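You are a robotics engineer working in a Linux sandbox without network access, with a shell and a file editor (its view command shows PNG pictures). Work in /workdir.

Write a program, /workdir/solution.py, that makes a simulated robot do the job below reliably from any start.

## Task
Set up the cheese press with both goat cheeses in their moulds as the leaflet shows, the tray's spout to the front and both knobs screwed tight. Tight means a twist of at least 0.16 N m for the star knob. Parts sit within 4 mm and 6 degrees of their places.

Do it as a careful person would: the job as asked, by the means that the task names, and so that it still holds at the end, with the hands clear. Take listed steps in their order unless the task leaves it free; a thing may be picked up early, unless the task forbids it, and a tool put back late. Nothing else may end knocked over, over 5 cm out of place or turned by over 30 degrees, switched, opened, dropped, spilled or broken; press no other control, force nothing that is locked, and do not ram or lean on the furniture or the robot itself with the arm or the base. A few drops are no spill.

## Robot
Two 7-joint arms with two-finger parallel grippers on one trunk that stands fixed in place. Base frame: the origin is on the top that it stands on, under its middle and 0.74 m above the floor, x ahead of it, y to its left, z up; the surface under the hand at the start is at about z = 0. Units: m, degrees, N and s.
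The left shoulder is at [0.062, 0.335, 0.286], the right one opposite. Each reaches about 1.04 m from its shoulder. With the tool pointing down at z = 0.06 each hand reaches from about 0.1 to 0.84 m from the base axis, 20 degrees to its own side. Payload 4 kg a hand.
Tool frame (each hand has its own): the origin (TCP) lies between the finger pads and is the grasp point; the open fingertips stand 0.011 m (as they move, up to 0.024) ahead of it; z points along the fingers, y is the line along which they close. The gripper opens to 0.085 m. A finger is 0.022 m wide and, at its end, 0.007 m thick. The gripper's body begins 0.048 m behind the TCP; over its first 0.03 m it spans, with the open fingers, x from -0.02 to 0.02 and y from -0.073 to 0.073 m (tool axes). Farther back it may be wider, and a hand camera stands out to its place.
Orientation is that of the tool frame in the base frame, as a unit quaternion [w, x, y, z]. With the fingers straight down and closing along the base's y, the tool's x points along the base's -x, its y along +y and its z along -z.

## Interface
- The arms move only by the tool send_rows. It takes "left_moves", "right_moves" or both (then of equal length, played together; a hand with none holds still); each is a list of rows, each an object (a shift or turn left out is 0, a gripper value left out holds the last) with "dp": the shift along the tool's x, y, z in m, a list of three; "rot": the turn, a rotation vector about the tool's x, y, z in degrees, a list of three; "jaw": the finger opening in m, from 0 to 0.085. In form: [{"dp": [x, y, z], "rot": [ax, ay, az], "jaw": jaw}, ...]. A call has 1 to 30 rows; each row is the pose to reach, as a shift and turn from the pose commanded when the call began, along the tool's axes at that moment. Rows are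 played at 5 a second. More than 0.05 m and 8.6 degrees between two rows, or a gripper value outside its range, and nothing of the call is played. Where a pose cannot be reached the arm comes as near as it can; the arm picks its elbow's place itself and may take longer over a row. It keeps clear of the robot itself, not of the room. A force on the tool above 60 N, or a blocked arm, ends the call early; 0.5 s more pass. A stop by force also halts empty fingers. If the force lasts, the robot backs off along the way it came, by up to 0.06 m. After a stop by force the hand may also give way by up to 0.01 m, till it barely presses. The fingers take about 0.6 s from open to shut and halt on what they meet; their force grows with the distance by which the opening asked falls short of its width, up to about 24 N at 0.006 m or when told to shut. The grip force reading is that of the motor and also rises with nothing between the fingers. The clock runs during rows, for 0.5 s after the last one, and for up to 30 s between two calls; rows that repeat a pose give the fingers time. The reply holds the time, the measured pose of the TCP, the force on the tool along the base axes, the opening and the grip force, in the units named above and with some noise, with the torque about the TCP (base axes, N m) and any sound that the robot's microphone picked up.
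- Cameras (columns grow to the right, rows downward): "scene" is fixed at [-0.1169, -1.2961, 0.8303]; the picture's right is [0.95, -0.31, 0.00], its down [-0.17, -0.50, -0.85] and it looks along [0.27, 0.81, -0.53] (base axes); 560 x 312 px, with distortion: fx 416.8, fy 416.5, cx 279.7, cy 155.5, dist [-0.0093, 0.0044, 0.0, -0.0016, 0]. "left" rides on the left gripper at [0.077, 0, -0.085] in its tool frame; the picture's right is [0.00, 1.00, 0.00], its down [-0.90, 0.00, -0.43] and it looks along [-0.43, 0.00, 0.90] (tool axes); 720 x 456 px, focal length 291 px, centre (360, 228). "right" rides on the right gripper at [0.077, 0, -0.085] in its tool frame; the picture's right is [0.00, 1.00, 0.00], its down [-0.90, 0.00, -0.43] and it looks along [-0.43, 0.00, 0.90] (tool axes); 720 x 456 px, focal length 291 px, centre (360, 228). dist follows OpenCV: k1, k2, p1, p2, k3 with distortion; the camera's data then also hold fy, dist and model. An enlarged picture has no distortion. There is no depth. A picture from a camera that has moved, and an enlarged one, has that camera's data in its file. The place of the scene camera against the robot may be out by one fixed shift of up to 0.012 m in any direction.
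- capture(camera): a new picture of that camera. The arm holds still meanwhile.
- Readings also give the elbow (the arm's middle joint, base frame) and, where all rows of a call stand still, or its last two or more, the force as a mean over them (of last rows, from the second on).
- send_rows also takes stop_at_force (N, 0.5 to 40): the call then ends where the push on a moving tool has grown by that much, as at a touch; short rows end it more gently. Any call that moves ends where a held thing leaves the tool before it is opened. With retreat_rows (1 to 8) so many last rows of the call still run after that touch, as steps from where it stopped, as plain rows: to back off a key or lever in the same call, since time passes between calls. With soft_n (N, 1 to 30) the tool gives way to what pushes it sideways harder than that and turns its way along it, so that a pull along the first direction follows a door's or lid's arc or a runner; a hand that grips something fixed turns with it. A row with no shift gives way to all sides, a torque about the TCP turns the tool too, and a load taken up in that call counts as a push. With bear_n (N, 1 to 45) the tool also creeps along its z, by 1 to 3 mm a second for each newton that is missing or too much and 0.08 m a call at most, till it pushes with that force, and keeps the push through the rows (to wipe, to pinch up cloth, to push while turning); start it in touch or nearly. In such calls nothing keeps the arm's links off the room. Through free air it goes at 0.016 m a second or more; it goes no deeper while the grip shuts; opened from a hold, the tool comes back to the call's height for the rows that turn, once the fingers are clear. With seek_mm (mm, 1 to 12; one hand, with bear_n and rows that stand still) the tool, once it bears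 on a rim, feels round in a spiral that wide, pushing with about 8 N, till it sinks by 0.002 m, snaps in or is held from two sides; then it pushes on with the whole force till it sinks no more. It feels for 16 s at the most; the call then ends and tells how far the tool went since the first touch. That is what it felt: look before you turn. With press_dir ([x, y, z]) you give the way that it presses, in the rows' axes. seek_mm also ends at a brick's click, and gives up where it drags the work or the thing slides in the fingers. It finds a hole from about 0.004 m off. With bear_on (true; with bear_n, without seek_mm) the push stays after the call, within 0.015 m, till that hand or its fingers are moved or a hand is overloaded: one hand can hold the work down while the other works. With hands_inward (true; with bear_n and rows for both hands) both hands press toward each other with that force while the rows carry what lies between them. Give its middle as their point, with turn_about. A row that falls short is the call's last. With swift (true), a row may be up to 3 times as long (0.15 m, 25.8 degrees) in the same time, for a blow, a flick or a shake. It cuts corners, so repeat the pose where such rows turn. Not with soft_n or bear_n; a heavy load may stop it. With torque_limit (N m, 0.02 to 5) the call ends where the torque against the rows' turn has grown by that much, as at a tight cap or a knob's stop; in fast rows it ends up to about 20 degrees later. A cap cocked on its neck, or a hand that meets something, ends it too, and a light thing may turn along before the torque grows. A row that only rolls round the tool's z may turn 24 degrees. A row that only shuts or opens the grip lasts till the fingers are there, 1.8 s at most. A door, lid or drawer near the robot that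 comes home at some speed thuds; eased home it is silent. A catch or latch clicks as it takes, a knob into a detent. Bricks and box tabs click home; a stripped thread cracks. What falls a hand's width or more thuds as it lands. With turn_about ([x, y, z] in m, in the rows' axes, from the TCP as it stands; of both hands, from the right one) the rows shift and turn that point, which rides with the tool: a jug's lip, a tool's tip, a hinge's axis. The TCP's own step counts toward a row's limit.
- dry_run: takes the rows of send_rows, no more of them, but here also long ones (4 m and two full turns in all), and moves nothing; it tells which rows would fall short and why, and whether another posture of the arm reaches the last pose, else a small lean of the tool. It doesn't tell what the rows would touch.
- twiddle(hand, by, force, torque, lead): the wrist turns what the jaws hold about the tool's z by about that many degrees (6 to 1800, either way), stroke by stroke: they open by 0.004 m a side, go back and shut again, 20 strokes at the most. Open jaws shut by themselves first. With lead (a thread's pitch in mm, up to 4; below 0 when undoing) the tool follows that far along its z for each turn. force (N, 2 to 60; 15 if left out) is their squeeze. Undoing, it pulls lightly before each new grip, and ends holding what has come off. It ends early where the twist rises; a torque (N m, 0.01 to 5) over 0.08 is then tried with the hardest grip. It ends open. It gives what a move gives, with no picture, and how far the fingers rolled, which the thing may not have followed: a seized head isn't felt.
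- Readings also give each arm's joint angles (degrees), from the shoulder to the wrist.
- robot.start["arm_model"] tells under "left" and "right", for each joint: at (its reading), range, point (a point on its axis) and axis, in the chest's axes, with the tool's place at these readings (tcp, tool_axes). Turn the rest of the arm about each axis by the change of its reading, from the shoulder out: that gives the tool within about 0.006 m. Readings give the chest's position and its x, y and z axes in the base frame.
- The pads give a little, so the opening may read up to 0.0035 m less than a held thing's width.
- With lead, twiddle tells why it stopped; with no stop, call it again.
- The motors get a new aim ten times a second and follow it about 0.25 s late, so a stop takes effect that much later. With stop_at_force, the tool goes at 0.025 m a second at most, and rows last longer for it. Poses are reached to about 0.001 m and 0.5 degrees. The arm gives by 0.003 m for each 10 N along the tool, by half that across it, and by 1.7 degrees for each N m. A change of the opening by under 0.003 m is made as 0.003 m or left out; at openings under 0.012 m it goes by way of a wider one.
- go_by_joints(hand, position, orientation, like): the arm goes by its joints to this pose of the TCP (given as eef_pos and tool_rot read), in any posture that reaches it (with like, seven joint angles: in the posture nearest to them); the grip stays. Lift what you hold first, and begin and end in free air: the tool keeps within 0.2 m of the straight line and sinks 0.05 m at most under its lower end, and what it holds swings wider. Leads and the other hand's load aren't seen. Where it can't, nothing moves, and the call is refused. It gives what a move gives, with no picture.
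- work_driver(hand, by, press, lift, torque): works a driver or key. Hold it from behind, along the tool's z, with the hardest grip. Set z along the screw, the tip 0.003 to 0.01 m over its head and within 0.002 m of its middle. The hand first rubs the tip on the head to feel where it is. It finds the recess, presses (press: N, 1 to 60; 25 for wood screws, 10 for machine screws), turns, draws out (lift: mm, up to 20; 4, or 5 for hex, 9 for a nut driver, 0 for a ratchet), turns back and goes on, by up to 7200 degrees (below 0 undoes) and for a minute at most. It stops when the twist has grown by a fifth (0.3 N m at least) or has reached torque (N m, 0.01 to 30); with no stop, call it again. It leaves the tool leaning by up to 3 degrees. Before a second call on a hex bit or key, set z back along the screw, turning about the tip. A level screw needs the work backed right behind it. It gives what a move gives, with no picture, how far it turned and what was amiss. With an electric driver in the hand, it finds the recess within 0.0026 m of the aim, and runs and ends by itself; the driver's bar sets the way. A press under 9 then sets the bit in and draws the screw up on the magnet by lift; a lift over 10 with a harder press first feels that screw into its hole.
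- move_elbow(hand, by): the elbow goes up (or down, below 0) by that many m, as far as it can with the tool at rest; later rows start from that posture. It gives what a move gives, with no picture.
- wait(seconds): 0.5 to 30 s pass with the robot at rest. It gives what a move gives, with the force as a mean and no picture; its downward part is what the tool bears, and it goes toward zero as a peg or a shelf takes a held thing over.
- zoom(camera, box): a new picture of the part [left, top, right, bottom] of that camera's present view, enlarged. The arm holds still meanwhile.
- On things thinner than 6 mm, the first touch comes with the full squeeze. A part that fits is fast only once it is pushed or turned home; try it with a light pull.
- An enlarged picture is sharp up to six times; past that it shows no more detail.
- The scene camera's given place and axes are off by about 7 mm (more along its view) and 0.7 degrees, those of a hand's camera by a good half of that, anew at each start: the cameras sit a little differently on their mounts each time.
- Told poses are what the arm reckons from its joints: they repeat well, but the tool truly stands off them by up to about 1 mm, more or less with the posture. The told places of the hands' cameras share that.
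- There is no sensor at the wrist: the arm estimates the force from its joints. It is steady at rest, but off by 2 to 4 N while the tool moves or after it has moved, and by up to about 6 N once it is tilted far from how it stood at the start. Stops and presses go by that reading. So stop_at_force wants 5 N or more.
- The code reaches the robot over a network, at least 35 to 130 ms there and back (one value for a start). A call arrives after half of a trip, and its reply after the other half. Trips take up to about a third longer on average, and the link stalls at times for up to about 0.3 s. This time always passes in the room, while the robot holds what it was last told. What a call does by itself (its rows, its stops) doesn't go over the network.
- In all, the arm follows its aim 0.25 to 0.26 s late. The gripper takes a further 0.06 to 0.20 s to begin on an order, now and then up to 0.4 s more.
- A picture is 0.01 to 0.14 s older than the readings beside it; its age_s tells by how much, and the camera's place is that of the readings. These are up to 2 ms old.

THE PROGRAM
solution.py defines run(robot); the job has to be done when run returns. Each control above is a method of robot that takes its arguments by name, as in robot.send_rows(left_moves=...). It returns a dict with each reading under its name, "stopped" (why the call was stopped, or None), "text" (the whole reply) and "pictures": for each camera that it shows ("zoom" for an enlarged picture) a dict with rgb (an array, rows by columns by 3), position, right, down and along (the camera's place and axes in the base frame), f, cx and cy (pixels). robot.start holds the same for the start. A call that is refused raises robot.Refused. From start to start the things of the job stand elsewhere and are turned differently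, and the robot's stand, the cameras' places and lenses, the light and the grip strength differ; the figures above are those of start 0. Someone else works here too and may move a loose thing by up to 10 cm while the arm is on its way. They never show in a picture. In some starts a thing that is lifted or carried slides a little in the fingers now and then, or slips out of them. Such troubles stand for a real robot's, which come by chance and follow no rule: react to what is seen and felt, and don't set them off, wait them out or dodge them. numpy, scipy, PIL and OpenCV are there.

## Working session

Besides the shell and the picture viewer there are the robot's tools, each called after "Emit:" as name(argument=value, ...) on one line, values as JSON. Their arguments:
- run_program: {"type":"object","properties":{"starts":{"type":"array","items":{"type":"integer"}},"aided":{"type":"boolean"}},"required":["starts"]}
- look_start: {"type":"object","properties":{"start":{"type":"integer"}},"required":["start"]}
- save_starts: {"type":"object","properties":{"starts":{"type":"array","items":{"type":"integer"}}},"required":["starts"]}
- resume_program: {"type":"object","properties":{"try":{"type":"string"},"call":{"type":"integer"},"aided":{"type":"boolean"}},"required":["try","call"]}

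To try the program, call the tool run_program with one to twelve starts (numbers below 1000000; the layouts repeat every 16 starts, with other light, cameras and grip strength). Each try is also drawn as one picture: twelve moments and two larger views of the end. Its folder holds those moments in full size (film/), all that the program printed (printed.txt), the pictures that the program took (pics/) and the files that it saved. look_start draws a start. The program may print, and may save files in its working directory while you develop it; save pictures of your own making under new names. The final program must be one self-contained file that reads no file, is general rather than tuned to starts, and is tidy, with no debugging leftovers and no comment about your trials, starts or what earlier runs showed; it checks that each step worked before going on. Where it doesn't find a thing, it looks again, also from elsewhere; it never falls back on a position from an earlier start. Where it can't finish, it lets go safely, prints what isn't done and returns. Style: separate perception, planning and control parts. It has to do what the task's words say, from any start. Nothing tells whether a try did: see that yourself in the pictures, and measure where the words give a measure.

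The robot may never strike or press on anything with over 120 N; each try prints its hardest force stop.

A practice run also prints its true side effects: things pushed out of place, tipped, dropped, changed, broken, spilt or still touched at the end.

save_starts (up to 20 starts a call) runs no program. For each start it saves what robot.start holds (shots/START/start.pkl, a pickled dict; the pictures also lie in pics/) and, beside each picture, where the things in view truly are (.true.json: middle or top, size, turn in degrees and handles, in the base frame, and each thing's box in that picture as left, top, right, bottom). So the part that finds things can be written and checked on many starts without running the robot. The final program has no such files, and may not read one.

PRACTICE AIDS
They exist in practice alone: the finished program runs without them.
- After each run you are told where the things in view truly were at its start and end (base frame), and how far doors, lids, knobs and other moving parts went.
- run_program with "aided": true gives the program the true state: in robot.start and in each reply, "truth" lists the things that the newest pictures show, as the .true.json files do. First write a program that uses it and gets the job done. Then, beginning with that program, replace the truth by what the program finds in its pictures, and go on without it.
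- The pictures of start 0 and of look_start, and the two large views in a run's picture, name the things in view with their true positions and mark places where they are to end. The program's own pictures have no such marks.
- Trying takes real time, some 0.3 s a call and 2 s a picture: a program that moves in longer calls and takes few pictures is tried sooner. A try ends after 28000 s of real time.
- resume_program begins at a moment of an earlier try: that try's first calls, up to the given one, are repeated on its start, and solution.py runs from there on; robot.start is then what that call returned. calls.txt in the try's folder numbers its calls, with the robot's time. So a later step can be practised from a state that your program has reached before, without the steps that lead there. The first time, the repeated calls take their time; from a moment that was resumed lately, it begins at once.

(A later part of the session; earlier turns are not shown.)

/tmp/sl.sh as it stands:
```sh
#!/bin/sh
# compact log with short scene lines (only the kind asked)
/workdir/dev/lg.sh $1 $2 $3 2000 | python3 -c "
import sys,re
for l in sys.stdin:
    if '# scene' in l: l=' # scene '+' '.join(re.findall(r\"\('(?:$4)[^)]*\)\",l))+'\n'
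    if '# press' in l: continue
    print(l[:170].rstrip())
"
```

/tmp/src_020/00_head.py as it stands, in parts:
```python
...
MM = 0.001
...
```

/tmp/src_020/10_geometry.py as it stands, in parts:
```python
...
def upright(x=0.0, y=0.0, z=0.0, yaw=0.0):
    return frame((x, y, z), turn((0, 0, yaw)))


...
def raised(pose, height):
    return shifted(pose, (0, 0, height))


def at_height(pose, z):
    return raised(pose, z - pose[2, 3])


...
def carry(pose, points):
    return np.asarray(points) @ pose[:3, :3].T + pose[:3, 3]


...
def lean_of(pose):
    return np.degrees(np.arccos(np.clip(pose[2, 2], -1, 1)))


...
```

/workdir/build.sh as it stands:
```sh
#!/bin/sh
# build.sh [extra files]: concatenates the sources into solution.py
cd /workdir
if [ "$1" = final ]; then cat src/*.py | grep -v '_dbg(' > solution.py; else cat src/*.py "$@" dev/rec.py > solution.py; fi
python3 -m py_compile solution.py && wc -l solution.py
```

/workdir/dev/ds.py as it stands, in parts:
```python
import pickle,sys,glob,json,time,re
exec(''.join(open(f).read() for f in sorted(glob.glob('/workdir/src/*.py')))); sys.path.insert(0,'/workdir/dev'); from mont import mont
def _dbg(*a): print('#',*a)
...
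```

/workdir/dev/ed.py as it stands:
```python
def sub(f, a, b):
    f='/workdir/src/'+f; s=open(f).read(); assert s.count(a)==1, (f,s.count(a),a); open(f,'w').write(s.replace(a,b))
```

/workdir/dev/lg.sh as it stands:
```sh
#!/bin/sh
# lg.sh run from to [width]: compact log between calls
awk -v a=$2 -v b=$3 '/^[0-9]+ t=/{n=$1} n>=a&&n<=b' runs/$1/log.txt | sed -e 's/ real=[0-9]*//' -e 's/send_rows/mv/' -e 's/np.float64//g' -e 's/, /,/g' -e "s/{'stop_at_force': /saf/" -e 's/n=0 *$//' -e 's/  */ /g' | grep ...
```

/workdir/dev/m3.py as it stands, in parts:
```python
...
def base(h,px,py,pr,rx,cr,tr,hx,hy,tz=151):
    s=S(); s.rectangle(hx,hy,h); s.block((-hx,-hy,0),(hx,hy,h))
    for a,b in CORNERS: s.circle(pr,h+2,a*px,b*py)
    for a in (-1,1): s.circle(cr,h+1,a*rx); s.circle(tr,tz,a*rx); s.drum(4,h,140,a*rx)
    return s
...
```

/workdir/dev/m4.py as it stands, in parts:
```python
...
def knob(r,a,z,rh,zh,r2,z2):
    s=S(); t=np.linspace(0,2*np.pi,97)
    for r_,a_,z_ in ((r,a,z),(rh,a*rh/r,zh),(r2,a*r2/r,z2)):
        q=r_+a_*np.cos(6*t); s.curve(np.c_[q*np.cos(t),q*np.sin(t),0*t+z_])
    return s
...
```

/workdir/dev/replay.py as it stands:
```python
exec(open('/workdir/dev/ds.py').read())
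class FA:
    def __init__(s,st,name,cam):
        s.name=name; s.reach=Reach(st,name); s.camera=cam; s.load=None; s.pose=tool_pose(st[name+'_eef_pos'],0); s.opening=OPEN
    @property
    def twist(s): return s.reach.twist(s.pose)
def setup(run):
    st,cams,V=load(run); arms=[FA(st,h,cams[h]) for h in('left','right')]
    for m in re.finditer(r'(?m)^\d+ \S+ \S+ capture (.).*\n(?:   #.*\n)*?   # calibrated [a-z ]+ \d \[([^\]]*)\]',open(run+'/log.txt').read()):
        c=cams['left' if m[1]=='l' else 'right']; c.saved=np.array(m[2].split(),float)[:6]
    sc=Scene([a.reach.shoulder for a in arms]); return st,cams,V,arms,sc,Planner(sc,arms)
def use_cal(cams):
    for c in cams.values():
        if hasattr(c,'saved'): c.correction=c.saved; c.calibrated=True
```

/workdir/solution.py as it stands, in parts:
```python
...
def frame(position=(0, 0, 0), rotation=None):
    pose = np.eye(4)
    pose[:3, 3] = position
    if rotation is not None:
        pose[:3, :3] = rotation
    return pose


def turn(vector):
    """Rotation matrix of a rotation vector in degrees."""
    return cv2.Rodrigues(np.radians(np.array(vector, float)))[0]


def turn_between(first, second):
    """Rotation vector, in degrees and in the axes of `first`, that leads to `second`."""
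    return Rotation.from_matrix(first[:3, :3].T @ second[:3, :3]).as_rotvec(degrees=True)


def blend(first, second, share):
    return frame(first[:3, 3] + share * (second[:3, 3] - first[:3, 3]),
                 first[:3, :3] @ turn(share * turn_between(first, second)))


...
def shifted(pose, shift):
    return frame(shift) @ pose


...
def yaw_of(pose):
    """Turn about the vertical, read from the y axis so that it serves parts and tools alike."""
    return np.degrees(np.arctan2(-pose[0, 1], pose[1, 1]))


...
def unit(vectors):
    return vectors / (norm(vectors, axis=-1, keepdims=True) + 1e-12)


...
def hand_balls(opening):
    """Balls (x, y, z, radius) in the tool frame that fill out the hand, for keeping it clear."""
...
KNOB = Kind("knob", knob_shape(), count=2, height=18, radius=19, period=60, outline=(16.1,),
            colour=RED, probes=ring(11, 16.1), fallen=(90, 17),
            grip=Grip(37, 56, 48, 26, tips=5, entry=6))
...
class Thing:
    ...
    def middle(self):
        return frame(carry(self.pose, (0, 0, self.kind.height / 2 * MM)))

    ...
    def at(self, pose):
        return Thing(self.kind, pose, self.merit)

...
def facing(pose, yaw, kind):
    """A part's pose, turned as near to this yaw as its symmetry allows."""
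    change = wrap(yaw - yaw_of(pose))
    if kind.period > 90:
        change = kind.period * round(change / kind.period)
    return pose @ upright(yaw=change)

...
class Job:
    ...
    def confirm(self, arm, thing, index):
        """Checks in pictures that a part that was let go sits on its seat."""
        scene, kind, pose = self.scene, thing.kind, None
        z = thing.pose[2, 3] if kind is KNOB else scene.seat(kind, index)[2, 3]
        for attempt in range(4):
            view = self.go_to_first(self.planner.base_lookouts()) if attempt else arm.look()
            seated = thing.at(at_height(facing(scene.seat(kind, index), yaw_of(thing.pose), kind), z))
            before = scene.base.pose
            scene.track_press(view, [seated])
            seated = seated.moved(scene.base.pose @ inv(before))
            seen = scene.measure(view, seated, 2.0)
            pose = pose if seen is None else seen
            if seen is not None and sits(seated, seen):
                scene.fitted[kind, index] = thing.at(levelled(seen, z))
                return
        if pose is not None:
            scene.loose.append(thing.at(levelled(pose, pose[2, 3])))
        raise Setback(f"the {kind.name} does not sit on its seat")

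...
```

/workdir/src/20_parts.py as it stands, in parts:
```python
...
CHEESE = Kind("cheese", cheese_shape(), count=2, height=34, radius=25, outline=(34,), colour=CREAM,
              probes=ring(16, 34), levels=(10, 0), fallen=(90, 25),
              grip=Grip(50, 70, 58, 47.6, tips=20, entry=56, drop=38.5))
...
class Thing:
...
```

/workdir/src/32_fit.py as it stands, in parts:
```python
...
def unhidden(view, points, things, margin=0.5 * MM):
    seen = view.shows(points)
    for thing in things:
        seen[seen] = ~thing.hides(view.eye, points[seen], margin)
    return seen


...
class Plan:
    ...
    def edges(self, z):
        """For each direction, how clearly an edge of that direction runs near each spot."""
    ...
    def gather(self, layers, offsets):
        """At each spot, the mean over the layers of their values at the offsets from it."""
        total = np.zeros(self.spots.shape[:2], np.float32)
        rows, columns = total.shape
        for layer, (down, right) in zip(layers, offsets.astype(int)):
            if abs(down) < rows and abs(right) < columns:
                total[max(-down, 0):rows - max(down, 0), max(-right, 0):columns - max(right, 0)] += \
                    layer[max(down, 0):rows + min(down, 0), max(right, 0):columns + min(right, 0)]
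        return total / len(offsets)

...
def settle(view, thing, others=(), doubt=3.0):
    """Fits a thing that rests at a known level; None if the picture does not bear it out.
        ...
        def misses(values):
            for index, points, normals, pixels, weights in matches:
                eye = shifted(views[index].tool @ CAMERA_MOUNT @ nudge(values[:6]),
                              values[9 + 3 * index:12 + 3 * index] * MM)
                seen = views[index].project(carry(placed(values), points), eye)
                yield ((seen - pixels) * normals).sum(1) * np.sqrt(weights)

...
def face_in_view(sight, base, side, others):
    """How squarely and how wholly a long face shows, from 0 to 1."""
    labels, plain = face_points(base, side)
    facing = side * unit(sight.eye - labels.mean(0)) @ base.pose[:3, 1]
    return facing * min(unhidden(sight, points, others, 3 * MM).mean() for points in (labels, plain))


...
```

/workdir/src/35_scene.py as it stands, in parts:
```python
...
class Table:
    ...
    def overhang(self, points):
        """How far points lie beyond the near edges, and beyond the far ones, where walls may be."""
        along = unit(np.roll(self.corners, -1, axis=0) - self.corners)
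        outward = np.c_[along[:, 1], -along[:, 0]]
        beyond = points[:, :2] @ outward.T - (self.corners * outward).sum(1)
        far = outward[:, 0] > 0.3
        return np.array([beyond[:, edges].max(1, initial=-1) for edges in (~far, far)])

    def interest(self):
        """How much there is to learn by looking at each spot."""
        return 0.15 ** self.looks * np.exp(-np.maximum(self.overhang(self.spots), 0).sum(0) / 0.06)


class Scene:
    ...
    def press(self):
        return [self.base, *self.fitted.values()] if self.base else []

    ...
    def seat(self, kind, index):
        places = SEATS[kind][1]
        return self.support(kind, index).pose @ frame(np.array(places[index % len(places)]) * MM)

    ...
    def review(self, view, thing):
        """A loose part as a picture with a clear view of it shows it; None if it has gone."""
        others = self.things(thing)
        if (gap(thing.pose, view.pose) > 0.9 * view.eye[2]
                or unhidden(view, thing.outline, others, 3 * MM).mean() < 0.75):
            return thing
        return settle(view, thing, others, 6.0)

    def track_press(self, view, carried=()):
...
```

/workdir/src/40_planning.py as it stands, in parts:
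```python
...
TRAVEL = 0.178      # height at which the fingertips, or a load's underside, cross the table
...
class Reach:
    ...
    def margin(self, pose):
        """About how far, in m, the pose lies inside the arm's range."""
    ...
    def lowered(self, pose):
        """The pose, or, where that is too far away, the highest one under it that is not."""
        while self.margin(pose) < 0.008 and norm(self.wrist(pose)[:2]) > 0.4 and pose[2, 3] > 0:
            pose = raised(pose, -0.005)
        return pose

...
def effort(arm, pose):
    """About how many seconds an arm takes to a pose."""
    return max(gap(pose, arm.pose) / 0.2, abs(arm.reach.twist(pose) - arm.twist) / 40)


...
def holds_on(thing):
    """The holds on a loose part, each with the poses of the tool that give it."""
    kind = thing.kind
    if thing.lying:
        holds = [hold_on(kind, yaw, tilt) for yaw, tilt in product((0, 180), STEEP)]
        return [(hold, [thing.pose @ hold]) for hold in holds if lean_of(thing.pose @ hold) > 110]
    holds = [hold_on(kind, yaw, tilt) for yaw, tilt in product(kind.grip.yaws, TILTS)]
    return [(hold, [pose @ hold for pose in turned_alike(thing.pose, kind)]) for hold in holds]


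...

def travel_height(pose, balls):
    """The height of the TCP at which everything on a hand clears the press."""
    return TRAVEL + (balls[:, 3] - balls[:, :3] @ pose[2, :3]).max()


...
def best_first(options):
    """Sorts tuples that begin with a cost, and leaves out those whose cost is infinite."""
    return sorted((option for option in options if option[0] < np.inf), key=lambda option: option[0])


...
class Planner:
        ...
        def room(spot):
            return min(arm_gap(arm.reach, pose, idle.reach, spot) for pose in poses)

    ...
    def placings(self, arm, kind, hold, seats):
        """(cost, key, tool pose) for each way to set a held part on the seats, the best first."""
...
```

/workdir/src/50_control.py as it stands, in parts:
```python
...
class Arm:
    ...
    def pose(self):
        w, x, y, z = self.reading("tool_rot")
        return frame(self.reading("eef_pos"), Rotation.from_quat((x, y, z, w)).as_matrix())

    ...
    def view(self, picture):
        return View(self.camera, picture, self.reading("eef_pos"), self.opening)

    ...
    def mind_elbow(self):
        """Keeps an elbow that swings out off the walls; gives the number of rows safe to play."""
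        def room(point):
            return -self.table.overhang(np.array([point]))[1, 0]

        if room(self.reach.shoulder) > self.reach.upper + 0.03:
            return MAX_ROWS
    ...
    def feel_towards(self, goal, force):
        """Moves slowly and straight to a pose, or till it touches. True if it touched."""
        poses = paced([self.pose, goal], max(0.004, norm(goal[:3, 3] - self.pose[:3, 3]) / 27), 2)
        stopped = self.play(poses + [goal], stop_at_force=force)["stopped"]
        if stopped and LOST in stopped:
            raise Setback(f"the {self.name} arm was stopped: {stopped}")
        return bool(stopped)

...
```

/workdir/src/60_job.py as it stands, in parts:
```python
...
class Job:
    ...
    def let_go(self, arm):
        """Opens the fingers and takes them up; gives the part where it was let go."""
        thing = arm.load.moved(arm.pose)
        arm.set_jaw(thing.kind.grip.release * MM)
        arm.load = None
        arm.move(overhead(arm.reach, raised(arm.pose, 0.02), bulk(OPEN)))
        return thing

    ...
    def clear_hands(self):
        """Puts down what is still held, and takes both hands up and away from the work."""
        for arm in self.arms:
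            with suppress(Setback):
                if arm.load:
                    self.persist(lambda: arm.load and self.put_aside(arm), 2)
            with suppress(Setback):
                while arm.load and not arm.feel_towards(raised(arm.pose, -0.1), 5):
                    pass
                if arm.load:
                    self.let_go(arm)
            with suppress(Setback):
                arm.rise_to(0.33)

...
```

View /workdir/dev/a.png

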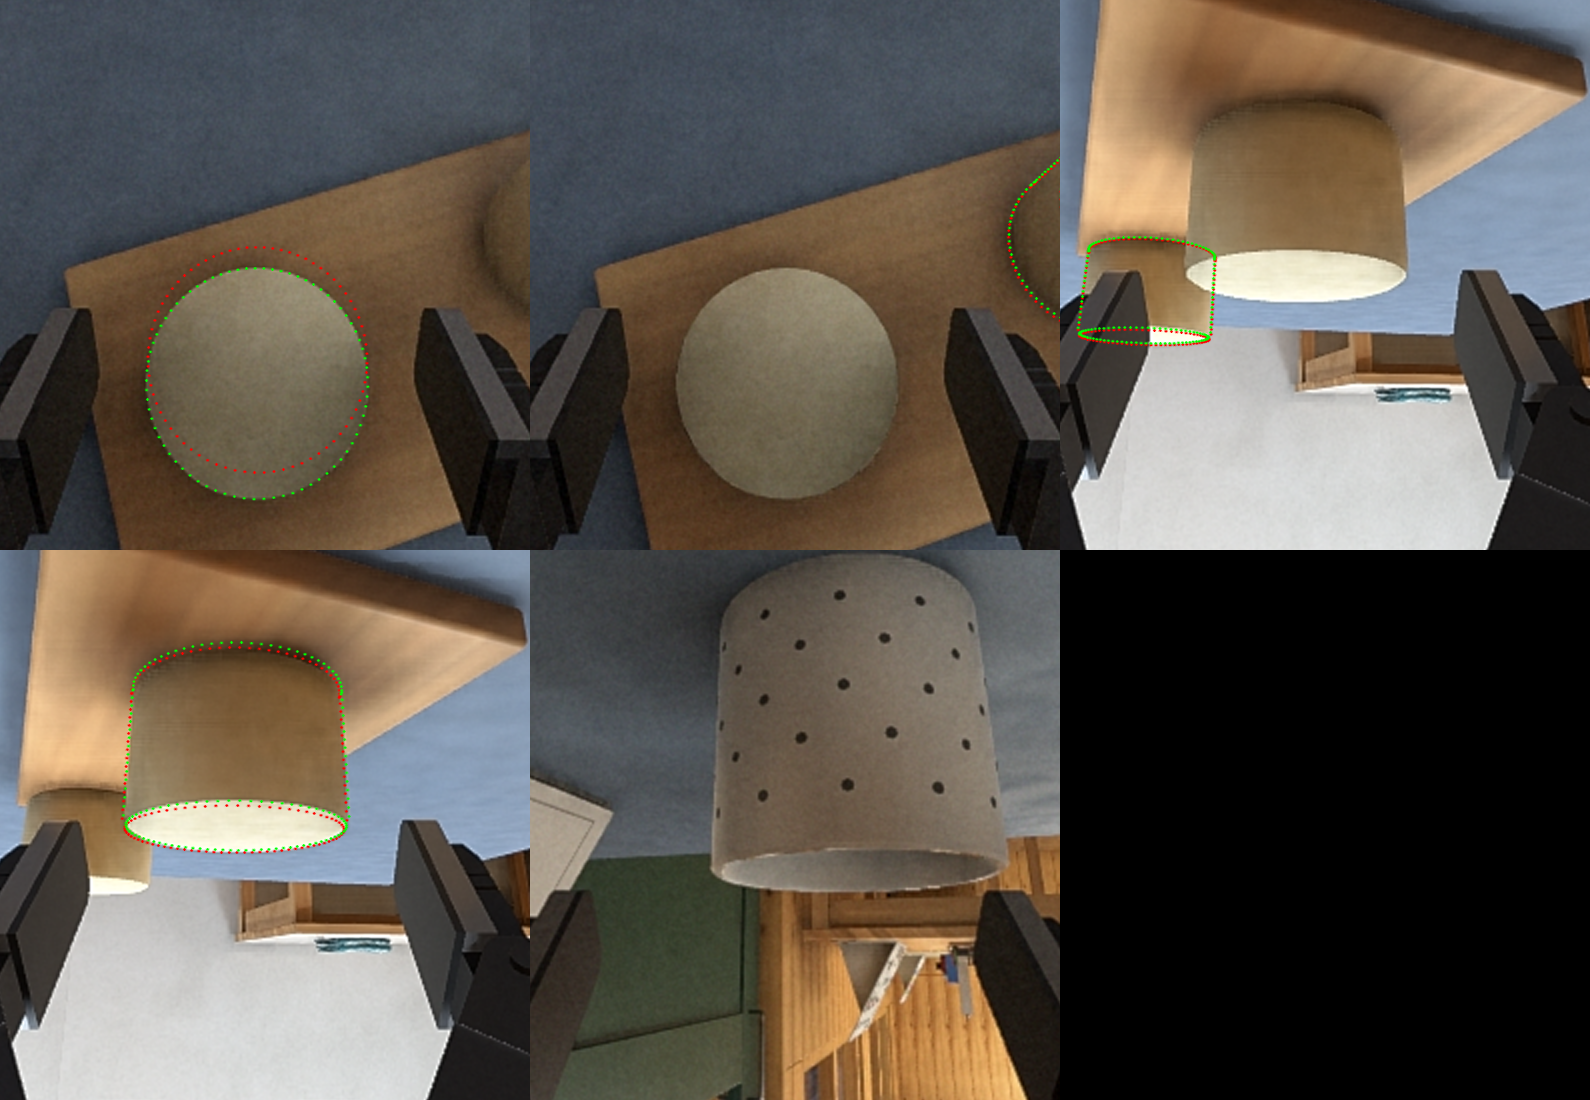

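```bash
cd /workdir && /tmp/sl.sh 023_start5 106 118 chee | sed -e 's/F=.*j=/j=/'; cat > /tmp/v2.py <<'E'
exec(open('/workdir/dev/replay.py').read())
def _dbg(*a): pass
st,cams,V,arms,sc,P=setup('runs/023_start5'); use_cal(cams)
for z in (0,10):
    for n in (110,112):
        n=max(k for k in V if k<=n)
        t=settle(V[n],Thing(CHEESE,upright(*np.array((445,-562,z))*MM),.6),[],6 if n<112 else 3)
        print(z,n,t and ((t.pose[:3,3]/MM).round(1),round(t.merit,2)))
# overhead looks before real cheese picks: how well do they tell the levels apart?
for run in sorted(glob.glob('runs/020_*')):
    st,cams,V,arms,sc,P=setup(run); use_cal(cams); out=[]
    for m in re.finditer(r'(?m)^(\d+) .*capture.*\n   # settle cheese \S+ \[([^\]]*)\]',open(run+'/log.txt').read()):
        n=max(k for k in V if k<int(m[1])); p=np.array(m[2].split(),float)
        r=[settle(V[n],Thing(CHEESE,upright(p[0]*MM,p[1]*MM,z*MM),.6),[],6) for z in (10,0)]
        out.append((int(p[2]),[t and round(float(t.merit),2) for t in r]))
    print(run,out)
E
python3 /tmp/v2.py
```

```text
106 t=196.6 capture l
 # scene ('chee',443,-564,0,0.71) ('chee',363,-622,0,0.66)
107 t=200.5 go_by_joints r n=0 {'position': [0.1483,-0.5731,0.4206],'orientation': [0.001,0.818,-0.576,0.0],'like': [-69.96009656525163,-13.7,0.0,93.7,0.0,96.1,-0.3430366
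 # no way right False [ 562. -445. 192.] 42
 # no way right False [ 527. -418. 192.] 50
109 t=207.6 mv r n=26 p=[399.4,-401.2,191.4] j=[-105,-46,-99,126,-4,33,-75]
110 t=207.6 capture r
 # scene ('chee',445,-562,0,0.62) ('chee',366,-617,0,0.68)
111 t=213.6 mv r n=9 p=[442.6,-552.8,58.7] j=[-149,-57,-126,129,-9,-5,-66]
112 t=213.6 capture r
 # SETBACK the cheese is no longer there
113 t=214.9 mv r n=2 p=[442.5,-552.6,58.8] j=[-149,-57,-126,129,-9,-5,-66]
114 t=216.9 mv r n=7 p=[407.9,-424.5,192.1] j=[-110,-45,-100,126,-2,30,-74]
115 t=216.9 capture r
 # scene ('chee',443,-557,0,0.73) ('chee',365,-618,0,0.63)
116 t=223.7 mv r n=6 p=[380.5,-320.9,299.9] j=[-85,-42,-85,111,2,61,-78]
117 t=230.4 go_by_joints r n=0 {'position': [0.3805,-0.3209,0.2999],'orientation': [0.232,0.733,-0.563,0.303],'like': [39.86496012287453,-42.5,0.0,111.4,0.0,61.1,-114.893
0 110 (array([ 445. , -562.4,    0. ]), np.float64(0.62))
0 112 None
10 110 (array([ 443.5, -556.2,   10. ]), np.float64(0.7))
10 112 (array([ 443.8, -557.1,   10. ]), np.float64(0.88))
runs/020_start1 [(10, [0.64, 0.53]), (10, [0.73, 0.56])]
runs/020_start11 [(10, [0.71, 0.52]), (10, [0.74, 0.53])]
runs/020_start12 []
runs/020_start14 [(10, [0.69, 0.52]), (10, [0.71, 0.51])]
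runs/020_start15 [(10, [0.72, 0.55]), (10, [0.78, 0.54])]
runs/020_start2 [(10, [0.7, 0.51]), (10, [0.71, 0.52])]
runs/020_start3 [(10, [0.69, 0.55]), (10, [0.69, 0.56])]
runs/020_start4 [(10, [0.68, 0.51]), (10, [0.72, 0.53])]
runs/020_start5 [(10, [0.68, 0.56]), (10, [0.73, 0.59])]
runs/020_start6 [(10, [0.71, 0.55]), (10, [0.75, 0.62])]
runs/020_start8 [(10, [0.71, 0.54]), (10, [0.72, 0.54]), (10, [0.72, 0.51]), (10, [0.69, 0.52])]
runs/020_start9 [(10, [0.74, 0.53]), (10, [0.71, 0.56])]
```

```bash
cd /workdir && cat > /tmp/e.py <<'E'
exec(open('/workdir/dev/ed.py').read())
sub('35_scene.py','''        return settle(view, thing, others, 6.0)
''','''        z = thing.pose[2, 3]
        levels = np.multiply(thing.kind.levels, MM) if z < 0.015 else [z]
        seen = [settle(view, thing.at(at_height(thing.pose, z)), others, 6.0) for z in levels]
        return max(filter(None, seen), key=lambda thing: thing.merit, default=None)
''')
sub('40_planning.py','''        return [(hold, [thing.pose @ hold]) for hold in holds if lean_of(thing.pose @ hold) > 110]
''','''        balls = hand_balls(kind.grip.release * MM)
        return [(hold, [thing.pose @ hold]) for hold in holds
                if lean_of(thing.pose @ hold) > 110 and underside(hold, balls) > 0.001]
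''')
sub('40_planning.py','''def travel_height(pose, balls):
    """The height of the TCP at which everything on a hand clears the press."""
    return TRAVEL + (balls[:, 3] - balls[:, :3] @ pose[2, :3]).max()
''','''def underside(pose, balls):
    """The height of the lowest point of a hand."""
    return (carry(pose, balls[:, :3])[:, 2] - balls[:, 3]).min()


def travel_height(pose, balls):
    """The height of the TCP at which everything on a hand clears the press."""
    return TRAVEL + pose[2, 3] - underside(pose, balls)
''')
E
python3 /tmp/e.py; ./build.sh final; awk 'length>100{print FILENAME":"FNR": "length}' solution.py | wc -l; grep -v '_dbg(' -H -n src/*.py | awk -F: '{l=$0; sub(/^[^:]*:[^:]*:/,"",l); if(length(l)>100) print}'; sed -n 110,180p src/10_geometry.py; which flake8 pycodestyle pyflakes; python3 -c "import pycodestyle"
```

```text
2199 solution.py
25
src/32_fit.py:24:            seen = unhidden(view, placed, [other for other in things + others if other is not thing])
src/32_fit.py:108:        change = change + trials[np.argmax(score - 0.004 * (((change + trials) / spread) ** 2).sum(1))]
src/32_fit.py:124:    side_on = kind.fallen and unit(carry(inv(thing.pose), view.eye) - (0, 0, kind.height * MM))[2] < 0.4
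src/32_fit.py:126:        points = carry(thing.pose, np.reshape(probes, (-1, 3)) * (1, 1, 0.75 if side_on else 1) * MM)
src/32_fit.py:185:                total[max(-down, 0):rows - max(down, 0), max(-right, 0):columns - max(right, 0)] += \
src/32_fit.py:205:            layers = [self.edges(round(level + z, 4))[index] for z, index in zip(points[:, 2], bins)]
src/32_fit.py:228:        shares = sizes[:, cv2.CC_STAT_AREA] * (self.cell / MM) ** 2 / (2 * kind.radius * kind.height)
src/32_fit.py:229:        return [upright(*(self.low + self.cell * centre[::-1]), 0, yaw) @ frame((-middle[0], 0, 0)) @ rest
src/32_fit.py:335:        camera.calibrated = np.concatenate([*misses(values)]).std() < 0.7 and max(abs(values[9:])) < 2
src/32_fit.py:352:    return facing * min(unhidden(sight, points, others, 3 * MM).mean() for points in (labels, plain))
src/40_planning.py:80:            poses.append(self.lowered(frame(spot, turn((0, 0, yaw)) @ blend(*leans, share)[:3, :3])))
src/40_planning.py:148:    return np.vstack([carry(pose, balls[:, :3]) for pose in poses]), np.tile(balls[:, 3], len(poses))
src/40_planning.py:168:    return sorted((option for option in options if option[0] < np.inf), key=lambda option: option[0])
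src/40_planning.py:214:        return sum(0.5 + (tried is arm) * cost * np.exp(-(norm(turn_between(pose, failed)) / 18) ** 2)
src/40_planning.py:235:            start, twist, load = pick.pose, arm.reach.twist(pick.pose), pick.thing.at(inv(pick.hold))
src/40_planning.py:252:        return self.scene.table.overhang(pose[None, :3, 3])[1, 0] < -0.13 and norm(pose[:2, 3]) > 0.2
src/40_planning.py:331:        shifts = [(0, 0, 0), (-0.08, 0, 0), (0, -0.11, 0), (0, 0.11, 0), (0, -0.16, 0), (0, 0.16, 0)]
src/40_planning.py:366:            margin = min(arm.reach.margin(pose), max(taker.reach.margin(pose) for taker, _ in regrips))
src/40_planning.py:399:        return best_first((cost + 0.4 * effort(arm, pose) + 15 * (not arm.camera.calibrated), arm, pose)
src/50_control.py:212:        """Turns a knob down and lets go of it. Gives the angle, and whether it reached the torque."""
src/60_job.py:37:        """Goes to a pose. False, without going, if it or the legs onward from it are out of reach."""
src/60_job.py:184:        """Measures load and seat in one picture, and gives the tool pose that brings them together."""
src/60_job.py:238:            seated = thing.at(at_height(facing(scene.seat(kind, index), yaw_of(thing.pose), kind), z))
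src/60_job.py:284:        """Runs a knob down to the beam or, once there, turns it a stroke on. True if it is tight."""
src/60_job.py:325:        """Turns the knobs by turns, so that the beam stays level, till one after the other holds."""
        count = max(3, int(norm(np.subtract(end, start)) / self.spacing))
        self.curve(np.linspace(start, end, count + 3)[1:-1])

    def chain(self, corners, z):
        for start, end in zip(corners, corners[1:]):
            self.line((*start, z), (*end, z))

    def rectangle(self, half_x, half_y, z):
        self.chain([(a * half_x, b * half_y) for a, b in CORNERS + CORNERS[:1]], z)

    def circle(self, radius, z, x=0.0, y=0.0):
        angle = np.linspace(0, 2 * np.pi, max(17, int(2 * np.pi * radius / self.spacing)))
        radius = radius / np.cos(angle[1] / 2)
        self.curve(np.c_[x + radius * np.cos(angle), y + radius * np.sin(angle), 0 * angle + z])

    def block(self, corner, opposite):
        self.blocks.append((np.minimum(corner, opposite) * MM, np.maximum(corner, opposite) * MM))

    def drum(self, radius, bottom, top, x=0.0, y=0.0, bore=0.0, flanks=True):
        self.drums.append((np.array([x, y]) * MM, radius * MM, bore * MM, bottom * MM, top * MM,
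                           flanks))

    def edges(self, eye):
        """Edge points and their tangents as seen from `eye`, the flanks of drums included."""
        points, tangents = [self.points], [self.tangents]
        for centre, radius, _, bottom, top, flanks in self.drums:
            away = eye[:2] - centre
            if not flanks or norm(away) < 1.2 * radius:
                continue
            heights = np.arange(bottom + MM, top - MM / 2, self.spacing * MM)
            for side in (-1, 1):
                angle = np.arctan2(away[1], away[0]) + side * np.arccos(radius / norm(away))
                spot = centre + radius * np.array([np.cos(angle), np.sin(angle)])
                points.append(np.c_[np.tile(spot, (len(heights), 1)), heights])
                tangents.append(np.tile([0.0, 0.0, 1.0], (len(heights), 1)))
        points, tangents = np.vstack(points), np.vstack(tangents)
        seen = ~self.hides(eye, points, -0.25 * MM)
        return points[seen], tangents[seen]

    def hides(self, eye, points, margin):
        """Which points have a solid, grown by `margin`, between them and the eye."""
        ray = eye - points
        ray = np.where(np.abs(ray) < 1e-9, 1e-9, ray)
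        hidden = np.zeros(len(points), bool)
        for low, high in self.blocks:
            ends = np.stack([(low - margin - points) / ray, (high + margin - points) / ray])
            enter, leave = ends.min(0).max(1), ends.max(0).min(1)
            hidden |= np.minimum(leave, 1) > np.maximum(enter, 0)
        square = (ray[:, :2] ** 2).sum(1)
        for centre, radius, bore, bottom, top, _ in self.drums:
            offset = points[:, :2] - centre
            middle = -(offset * ray[:, :2]).sum(1) / square
            miss = (offset ** 2).sum(1) - middle ** 2 * square
            half = np.sqrt(np.maximum((radius + margin) ** 2 - miss, 0) / square)
            hollow = np.sqrt(np.maximum((bore - margin) ** 2 * (bore > 0) - miss, 0) / square)
            ends = (np.array([[bottom - margin], [top + margin]]) - points[:, 2]) / ray[:, 2]
            enter = np.maximum(np.maximum(ends.min(0), 0), middle - half)
            leave = np.minimum(np.minimum(ends.max(0), 1), middle + half)
            hidden |= (leave > enter) & ((enter < middle - hollow) | (leave > middle + hollow))
        return hidden

    def distance(self, points):
        """Distance of each point from the nearest solid, negative inside."""
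        excess = [np.maximum(low - points, points - high) for low, high in self.blocks]
        for centre, radius, _, bottom, top, _ in self.drums:
            level = norm(points[:, :2] - centre, axis=1) - radius
            excess.append(np.c_[level, np.maximum(bottom - points[:, 2], points[:, 2] - top)])
        return np.min([norm(np.maximum(out, 0), axis=1) + np.minimum(out.max(1), 0)
                       for out in excess], axis=0)which: no flake8 in (/usr/local/sbin:/usr/local/bin:/usr/sbin:/usr/bin:/sbin:/bin)
which: no pycodestyle in (/usr/local/sbin:/usr/local/bin:/usr/sbin:/usr/bin:/sbin:/bin)
which: no pyflakes in (/usr/local/sbin:/usr/local/bin:/usr/sbin:/usr/bin:/sbin:/bin)
Traceback (most recent call last):
  File "<string>", line 1, in <module>
    import pycodestyle
ModuleNotFoundError: No module named 'pycodestyle'
```

```bash
cd /workdir && cat > /tmp/e.py <<'E'
exec(open('/workdir/dev/ed.py').read())
F='32_fit.py'
sub(F,'''            seen = unhidden(view, placed, [other for other in things + others if other is not thing])
''','''            screens = [other for other in things + others if other is not thing]
            seen = unhidden(view, placed, screens)
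''')
sub(F,'''        change = change + trials[np.argmax(score - 0.004 * (((change + trials) / spread) ** 2).sum(1))]
''','''        score -= 0.004 * (((change + trials) / spread) ** 2).sum(1)
        change = change + trials[score.argmax()]
''')
sub(F,'''    side_on = kind.fallen and unit(carry(inv(thing.pose), view.eye) - (0, 0, kind.height * MM))[2] < 0.4
    for wanted, probes in ((1, kind.probes), (0, kind.blanks)):
        points = carry(thing.pose, np.reshape(probes, (-1, 3)) * (1, 1, 0.75 if side_on else 1) * MM)
''','''    from_top = unit(carry(inv(thing.pose), view.eye) - (0, 0, kind.height * MM))
    sunk = 0.75 if kind.fallen and from_top[2] < 0.4 else 1  # side on, its top does not show
    for wanted, probes in ((1, kind.probes), (0, kind.blanks)):
        points = carry(thing.pose, np.reshape(probes, (-1, 3)) * (1, 1, sunk) * MM)
''')
sub(F,'''        rows, columns = total.shape
        for layer, (down, right) in zip(layers, offsets.astype(int)):
            if abs(down) < rows and abs(right) < columns:
                total[max(-down, 0):rows - max(down, 0), max(-right, 0):columns - max(right, 0)] += \\
                    layer[max(down, 0):rows + min(down, 0), max(right, 0):columns + min(right, 0)]
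''','''
        def window(offset):
            return tuple(slice(max(step, 0), max(size + min(step, 0), 0))
                         for step, size in zip(offset, total.shape))

        for layer, offset in zip(layers, offsets.astype(int).tolist()):
            total[window([-step for step in offset])] += layer[window(offset)]
''')
sub(F,'''            layers = [self.edges(round(level + z, 4))[index] for z, index in zip(points[:, 2], bins)]
''','''            layers = [self.edges(round(level + z, 4))[way] for z, way in zip(points[:, 2], bins)]
''')
sub(F,'''        shares = sizes[:, cv2.CC_STAT_AREA] * (self.cell / MM) ** 2 / (2 * kind.radius * kind.height)
        return [upright(*(self.low + self.cell * centre[::-1]), 0, yaw) @ frame((-middle[0], 0, 0)) @ rest
                for centre in centres[(shares > 0.4) & (shares < 2.6)] for yaw in range(0, 360, 20)]
''','''        areas = sizes[:, cv2.CC_STAT_AREA] * (self.cell / MM) ** 2
        shares = areas / (2 * kind.radius * kind.height)
        spots = self.low + self.cell * centres[(shares > 0.4) & (shares < 2.6), ::-1]
        return [upright(*spot, 0, yaw) @ shifted(rest, (-middle[0], 0, 0))
                for spot in spots for yaw in range(0, 360, 20)]
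''')
sub(F,'''        camera.calibrated = np.concatenate([*misses(values)]).std() < 0.7 and max(abs(values[9:])) < 2
''','''        scatter = np.concatenate([*misses(values)]).std()
        camera.calibrated = scatter < 0.7 and max(abs(values[9:])) < 2
''')
sub(F,'''    facing = side * unit(sight.eye - labels.mean(0)) @ base.pose[:3, 1]
    return facing * min(unhidden(sight, points, others, 3 * MM).mean() for points in (labels, plain))
''','''    squarely = side * unit(sight.eye - labels.mean(0)) @ base.pose[:3, 1]
    wholly = min(unhidden(sight, points, others, 3 * MM).mean() for points in (labels, plain))
    return squarely * wholly
''')
F='40_planning.py'
sub(F,'''            poses.append(self.lowered(frame(spot, turn((0, 0, yaw)) @ blend(*leans, share)[:3, :3])))
''','''            rotation = turn((0, 0, yaw)) @ blend(*leans, share)[:3, :3]
            poses.append(self.lowered(frame(spot, rotation)))
''')
sub(F,'''    return np.vstack([carry(pose, balls[:, :3]) for pose in poses]), np.tile(balls[:, 3], len(poses))
''','''    middles = np.vstack([carry(pose, balls[:, :3]) for pose in poses])
    return middles, np.tile(balls[:, 3], len(poses))
''')
sub(F,'''    return sorted((option for option in options if option[0] < np.inf), key=lambda option: option[0])
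''','''    feasible = [option for option in options if option[0] < np.inf]
    return sorted(feasible, key=lambda option: option[0])
''')
sub(F,'''        return sum(0.5 + (tried is arm) * cost * np.exp(-(norm(turn_between(pose, failed)) / 18) ** 2)
''','''        def likeness(failed):
            return np.exp(-(norm(turn_between(pose, failed)) / 18) ** 2)

        return sum(0.5 + (tried is arm) * cost * likeness(failed)
''')
sub(F,'''            start, twist, load = pick.pose, arm.reach.twist(pick.pose), pick.thing.at(inv(pick.hold))
''','''            start, load = pick.pose, pick.thing.at(inv(pick.hold))
            twist = arm.reach.twist(start)
''')
sub(F,'''        return self.scene.table.overhang(pose[None, :3, 3])[1, 0] < -0.13 and norm(pose[:2, 3]) > 0.2
''','''        return self.scene.table.wall_room(pose[:3, 3]) > 0.13 and norm(pose[:2, 3]) > 0.2
''')
sub(F,'''        shifts = [(0, 0, 0), (-0.08, 0, 0), (0, -0.11, 0), (0, 0.11, 0), (0, -0.16, 0), (0, 0.16, 0)]
''','''        shifts = [(0, 0, 0), (-0.08, 0, 0)] + [(0, y, 0) for y in (-0.11, 0.11, -0.16, 0.16)]
''')
sub(F,'''            margin = min(arm.reach.margin(pose), max(taker.reach.margin(pose) for taker, _ in regrips))
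''','''            margin = min(arm.reach.margin(pose),
                         max(taker.reach.margin(pose) for taker, _ in regrips))
''')
sub(F,'''        return best_first((cost + 0.4 * effort(arm, pose) + 15 * (not arm.camera.calibrated), arm, pose)
                          for arm in self.arms
                          for cost, _, pose in self.placings(arm, KNOB, hold, [(None, knob.pose)]))
''','''        return best_first(
            (cost + 0.4 * effort(arm, pose) + 15 * (not arm.camera.calibrated), arm, pose)
            for arm in self.arms
            for cost, _, pose in self.placings(arm, KNOB, hold, [(None, knob.pose)]))
''')
sub('35_scene.py','''    def interest(self):
''','''    def wall_room(self, point):
        """How far a point lies inside the far edges."""
        return -self.overhang(np.array([point]))[1, 0]

    def interest(self):
''')
F='50_control.py'
sub(F,'''        def room(point):
            return -self.table.overhang(np.array([point]))[1, 0]

        if room(self.reach.shoulder)''','''        room = self.table.wall_room
        if room(self.reach.shoulder)''')
sub(F,'''Turns a knob down and lets go of it. Gives the angle, and whether it reached the torque.''','''Turns a knob down and lets go of it. Gives the angle, and whether it came tight.''')
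F='60_job.py'
sub(F,'''Goes to a pose. False, without going, if it or the legs onward from it are out of reach.''','''Goes to a pose. False, without going, if it or the legs onward are out of reach.''')
sub(F,'''Measures load and seat in one picture, and gives the tool pose that brings them together.''','''Measures load and seat in one picture, and gives the tool pose that joins them.''')
sub(F,'''            seated = thing.at(at_height(facing(scene.seat(kind, index), yaw_of(thing.pose), kind), z))
''','''            seat = facing(scene.seat(kind, index), yaw_of(thing.pose), kind)
            seated = thing.at(at_height(seat, z))
''')
sub(F,'''Runs a knob down to the beam or, once there, turns it a stroke on. True if it is tight.''','''Runs a knob down to the beam or, once there, a stroke further. True if it is tight.''')
sub(F,'''Turns the knobs by turns, so that the beam stays level, till one after the other holds.''','''Tightens the knobs by turns, which keeps the beam level, till both hold in a row.''')
import glob
for f in sorted(glob.glob('/workdir/src/*.py')):
    s=open(f).read().strip('\n')+'\n'
    open(f,'w').write(s if '00_head' in f else '\n\n'+s)
E
python3 /tmp/e.py; ./build.sh final; awk 'length>100{print FNR": "$0}' solution.py; python3 dev/lint.py; grep -n -i -E "trial|start [0-9]|debug|_dbg|TODO" solution.py; python3 - <<'E'
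import re
s=open('/workdir/solution.py').read()
print('triple blanks',len(re.findall(r'\n\n\n\n',s)), 'top-level w/o 2 blanks',[m[1] for m in re.finditer(r'[^\n]\n\n((?:def|class) \w+)',s)])
E
python3 /tmp/v4.py | head -3
```

```text
2224 solution.py
undefined set()
unused ['run']
attrs? ['Refused', 'append', 'pop', 'remove', 'update']
720:        trials = random.normal(size=(3000, 6)) * spread * scale
721:        trials[0] = 0
722:        score = edges.agreement(trials @ slopes.T, max(0.2 * scale * size, 0.6))
723:        score -= 0.004 * (((change + trials) / spread) ** 2).sum(1)
724:        change = change + trials[score.argmax()]
triple blanks 0 top-level w/o 2 blanks ['def frame', 'def table_colour', 'def calibrate', 'class Table']
172 right 18 [array([   0.64,    1.  ,    1.  , -176.51]), array([   0.64,    1.  ,    1.  , -176.17])]
176 right 18 [array([   0.74,    1.  ,    1.  , -176.79]), array([   0.73,    1.  ,    1.  , -176.63])]
179 left 0 []
```

```bash
cd /workdir && sed -i 's/\btrials\b/samples/g' src/32_fit.py && cat > /tmp/e.py <<'E'
exec(open('/workdir/dev/ed.py').read())
sub('60_job.py','''                while arm.load and not arm.feel_towards(raised(arm.pose, -0.1), 5):
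                    pass
                if arm.load:
                    self.let_go(arm)
''','''                for _ in range(4):
                    if arm.load and arm.feel_towards(raised(arm.pose, -0.1), 5):
                        self.let_go(arm)
''')
E
python3 /tmp/e.py; awk 'length>100 && !/_dbg/{print FILENAME FNR": "$0}' src/*.py; ./build.sh; rm -rf /tmp/src_024; cp -r src /tmp/src_024; df -h /workdir | tail -1
```

```text
2274 solution.py
/dev/vda        252G  3.3G   78G   5% /
```

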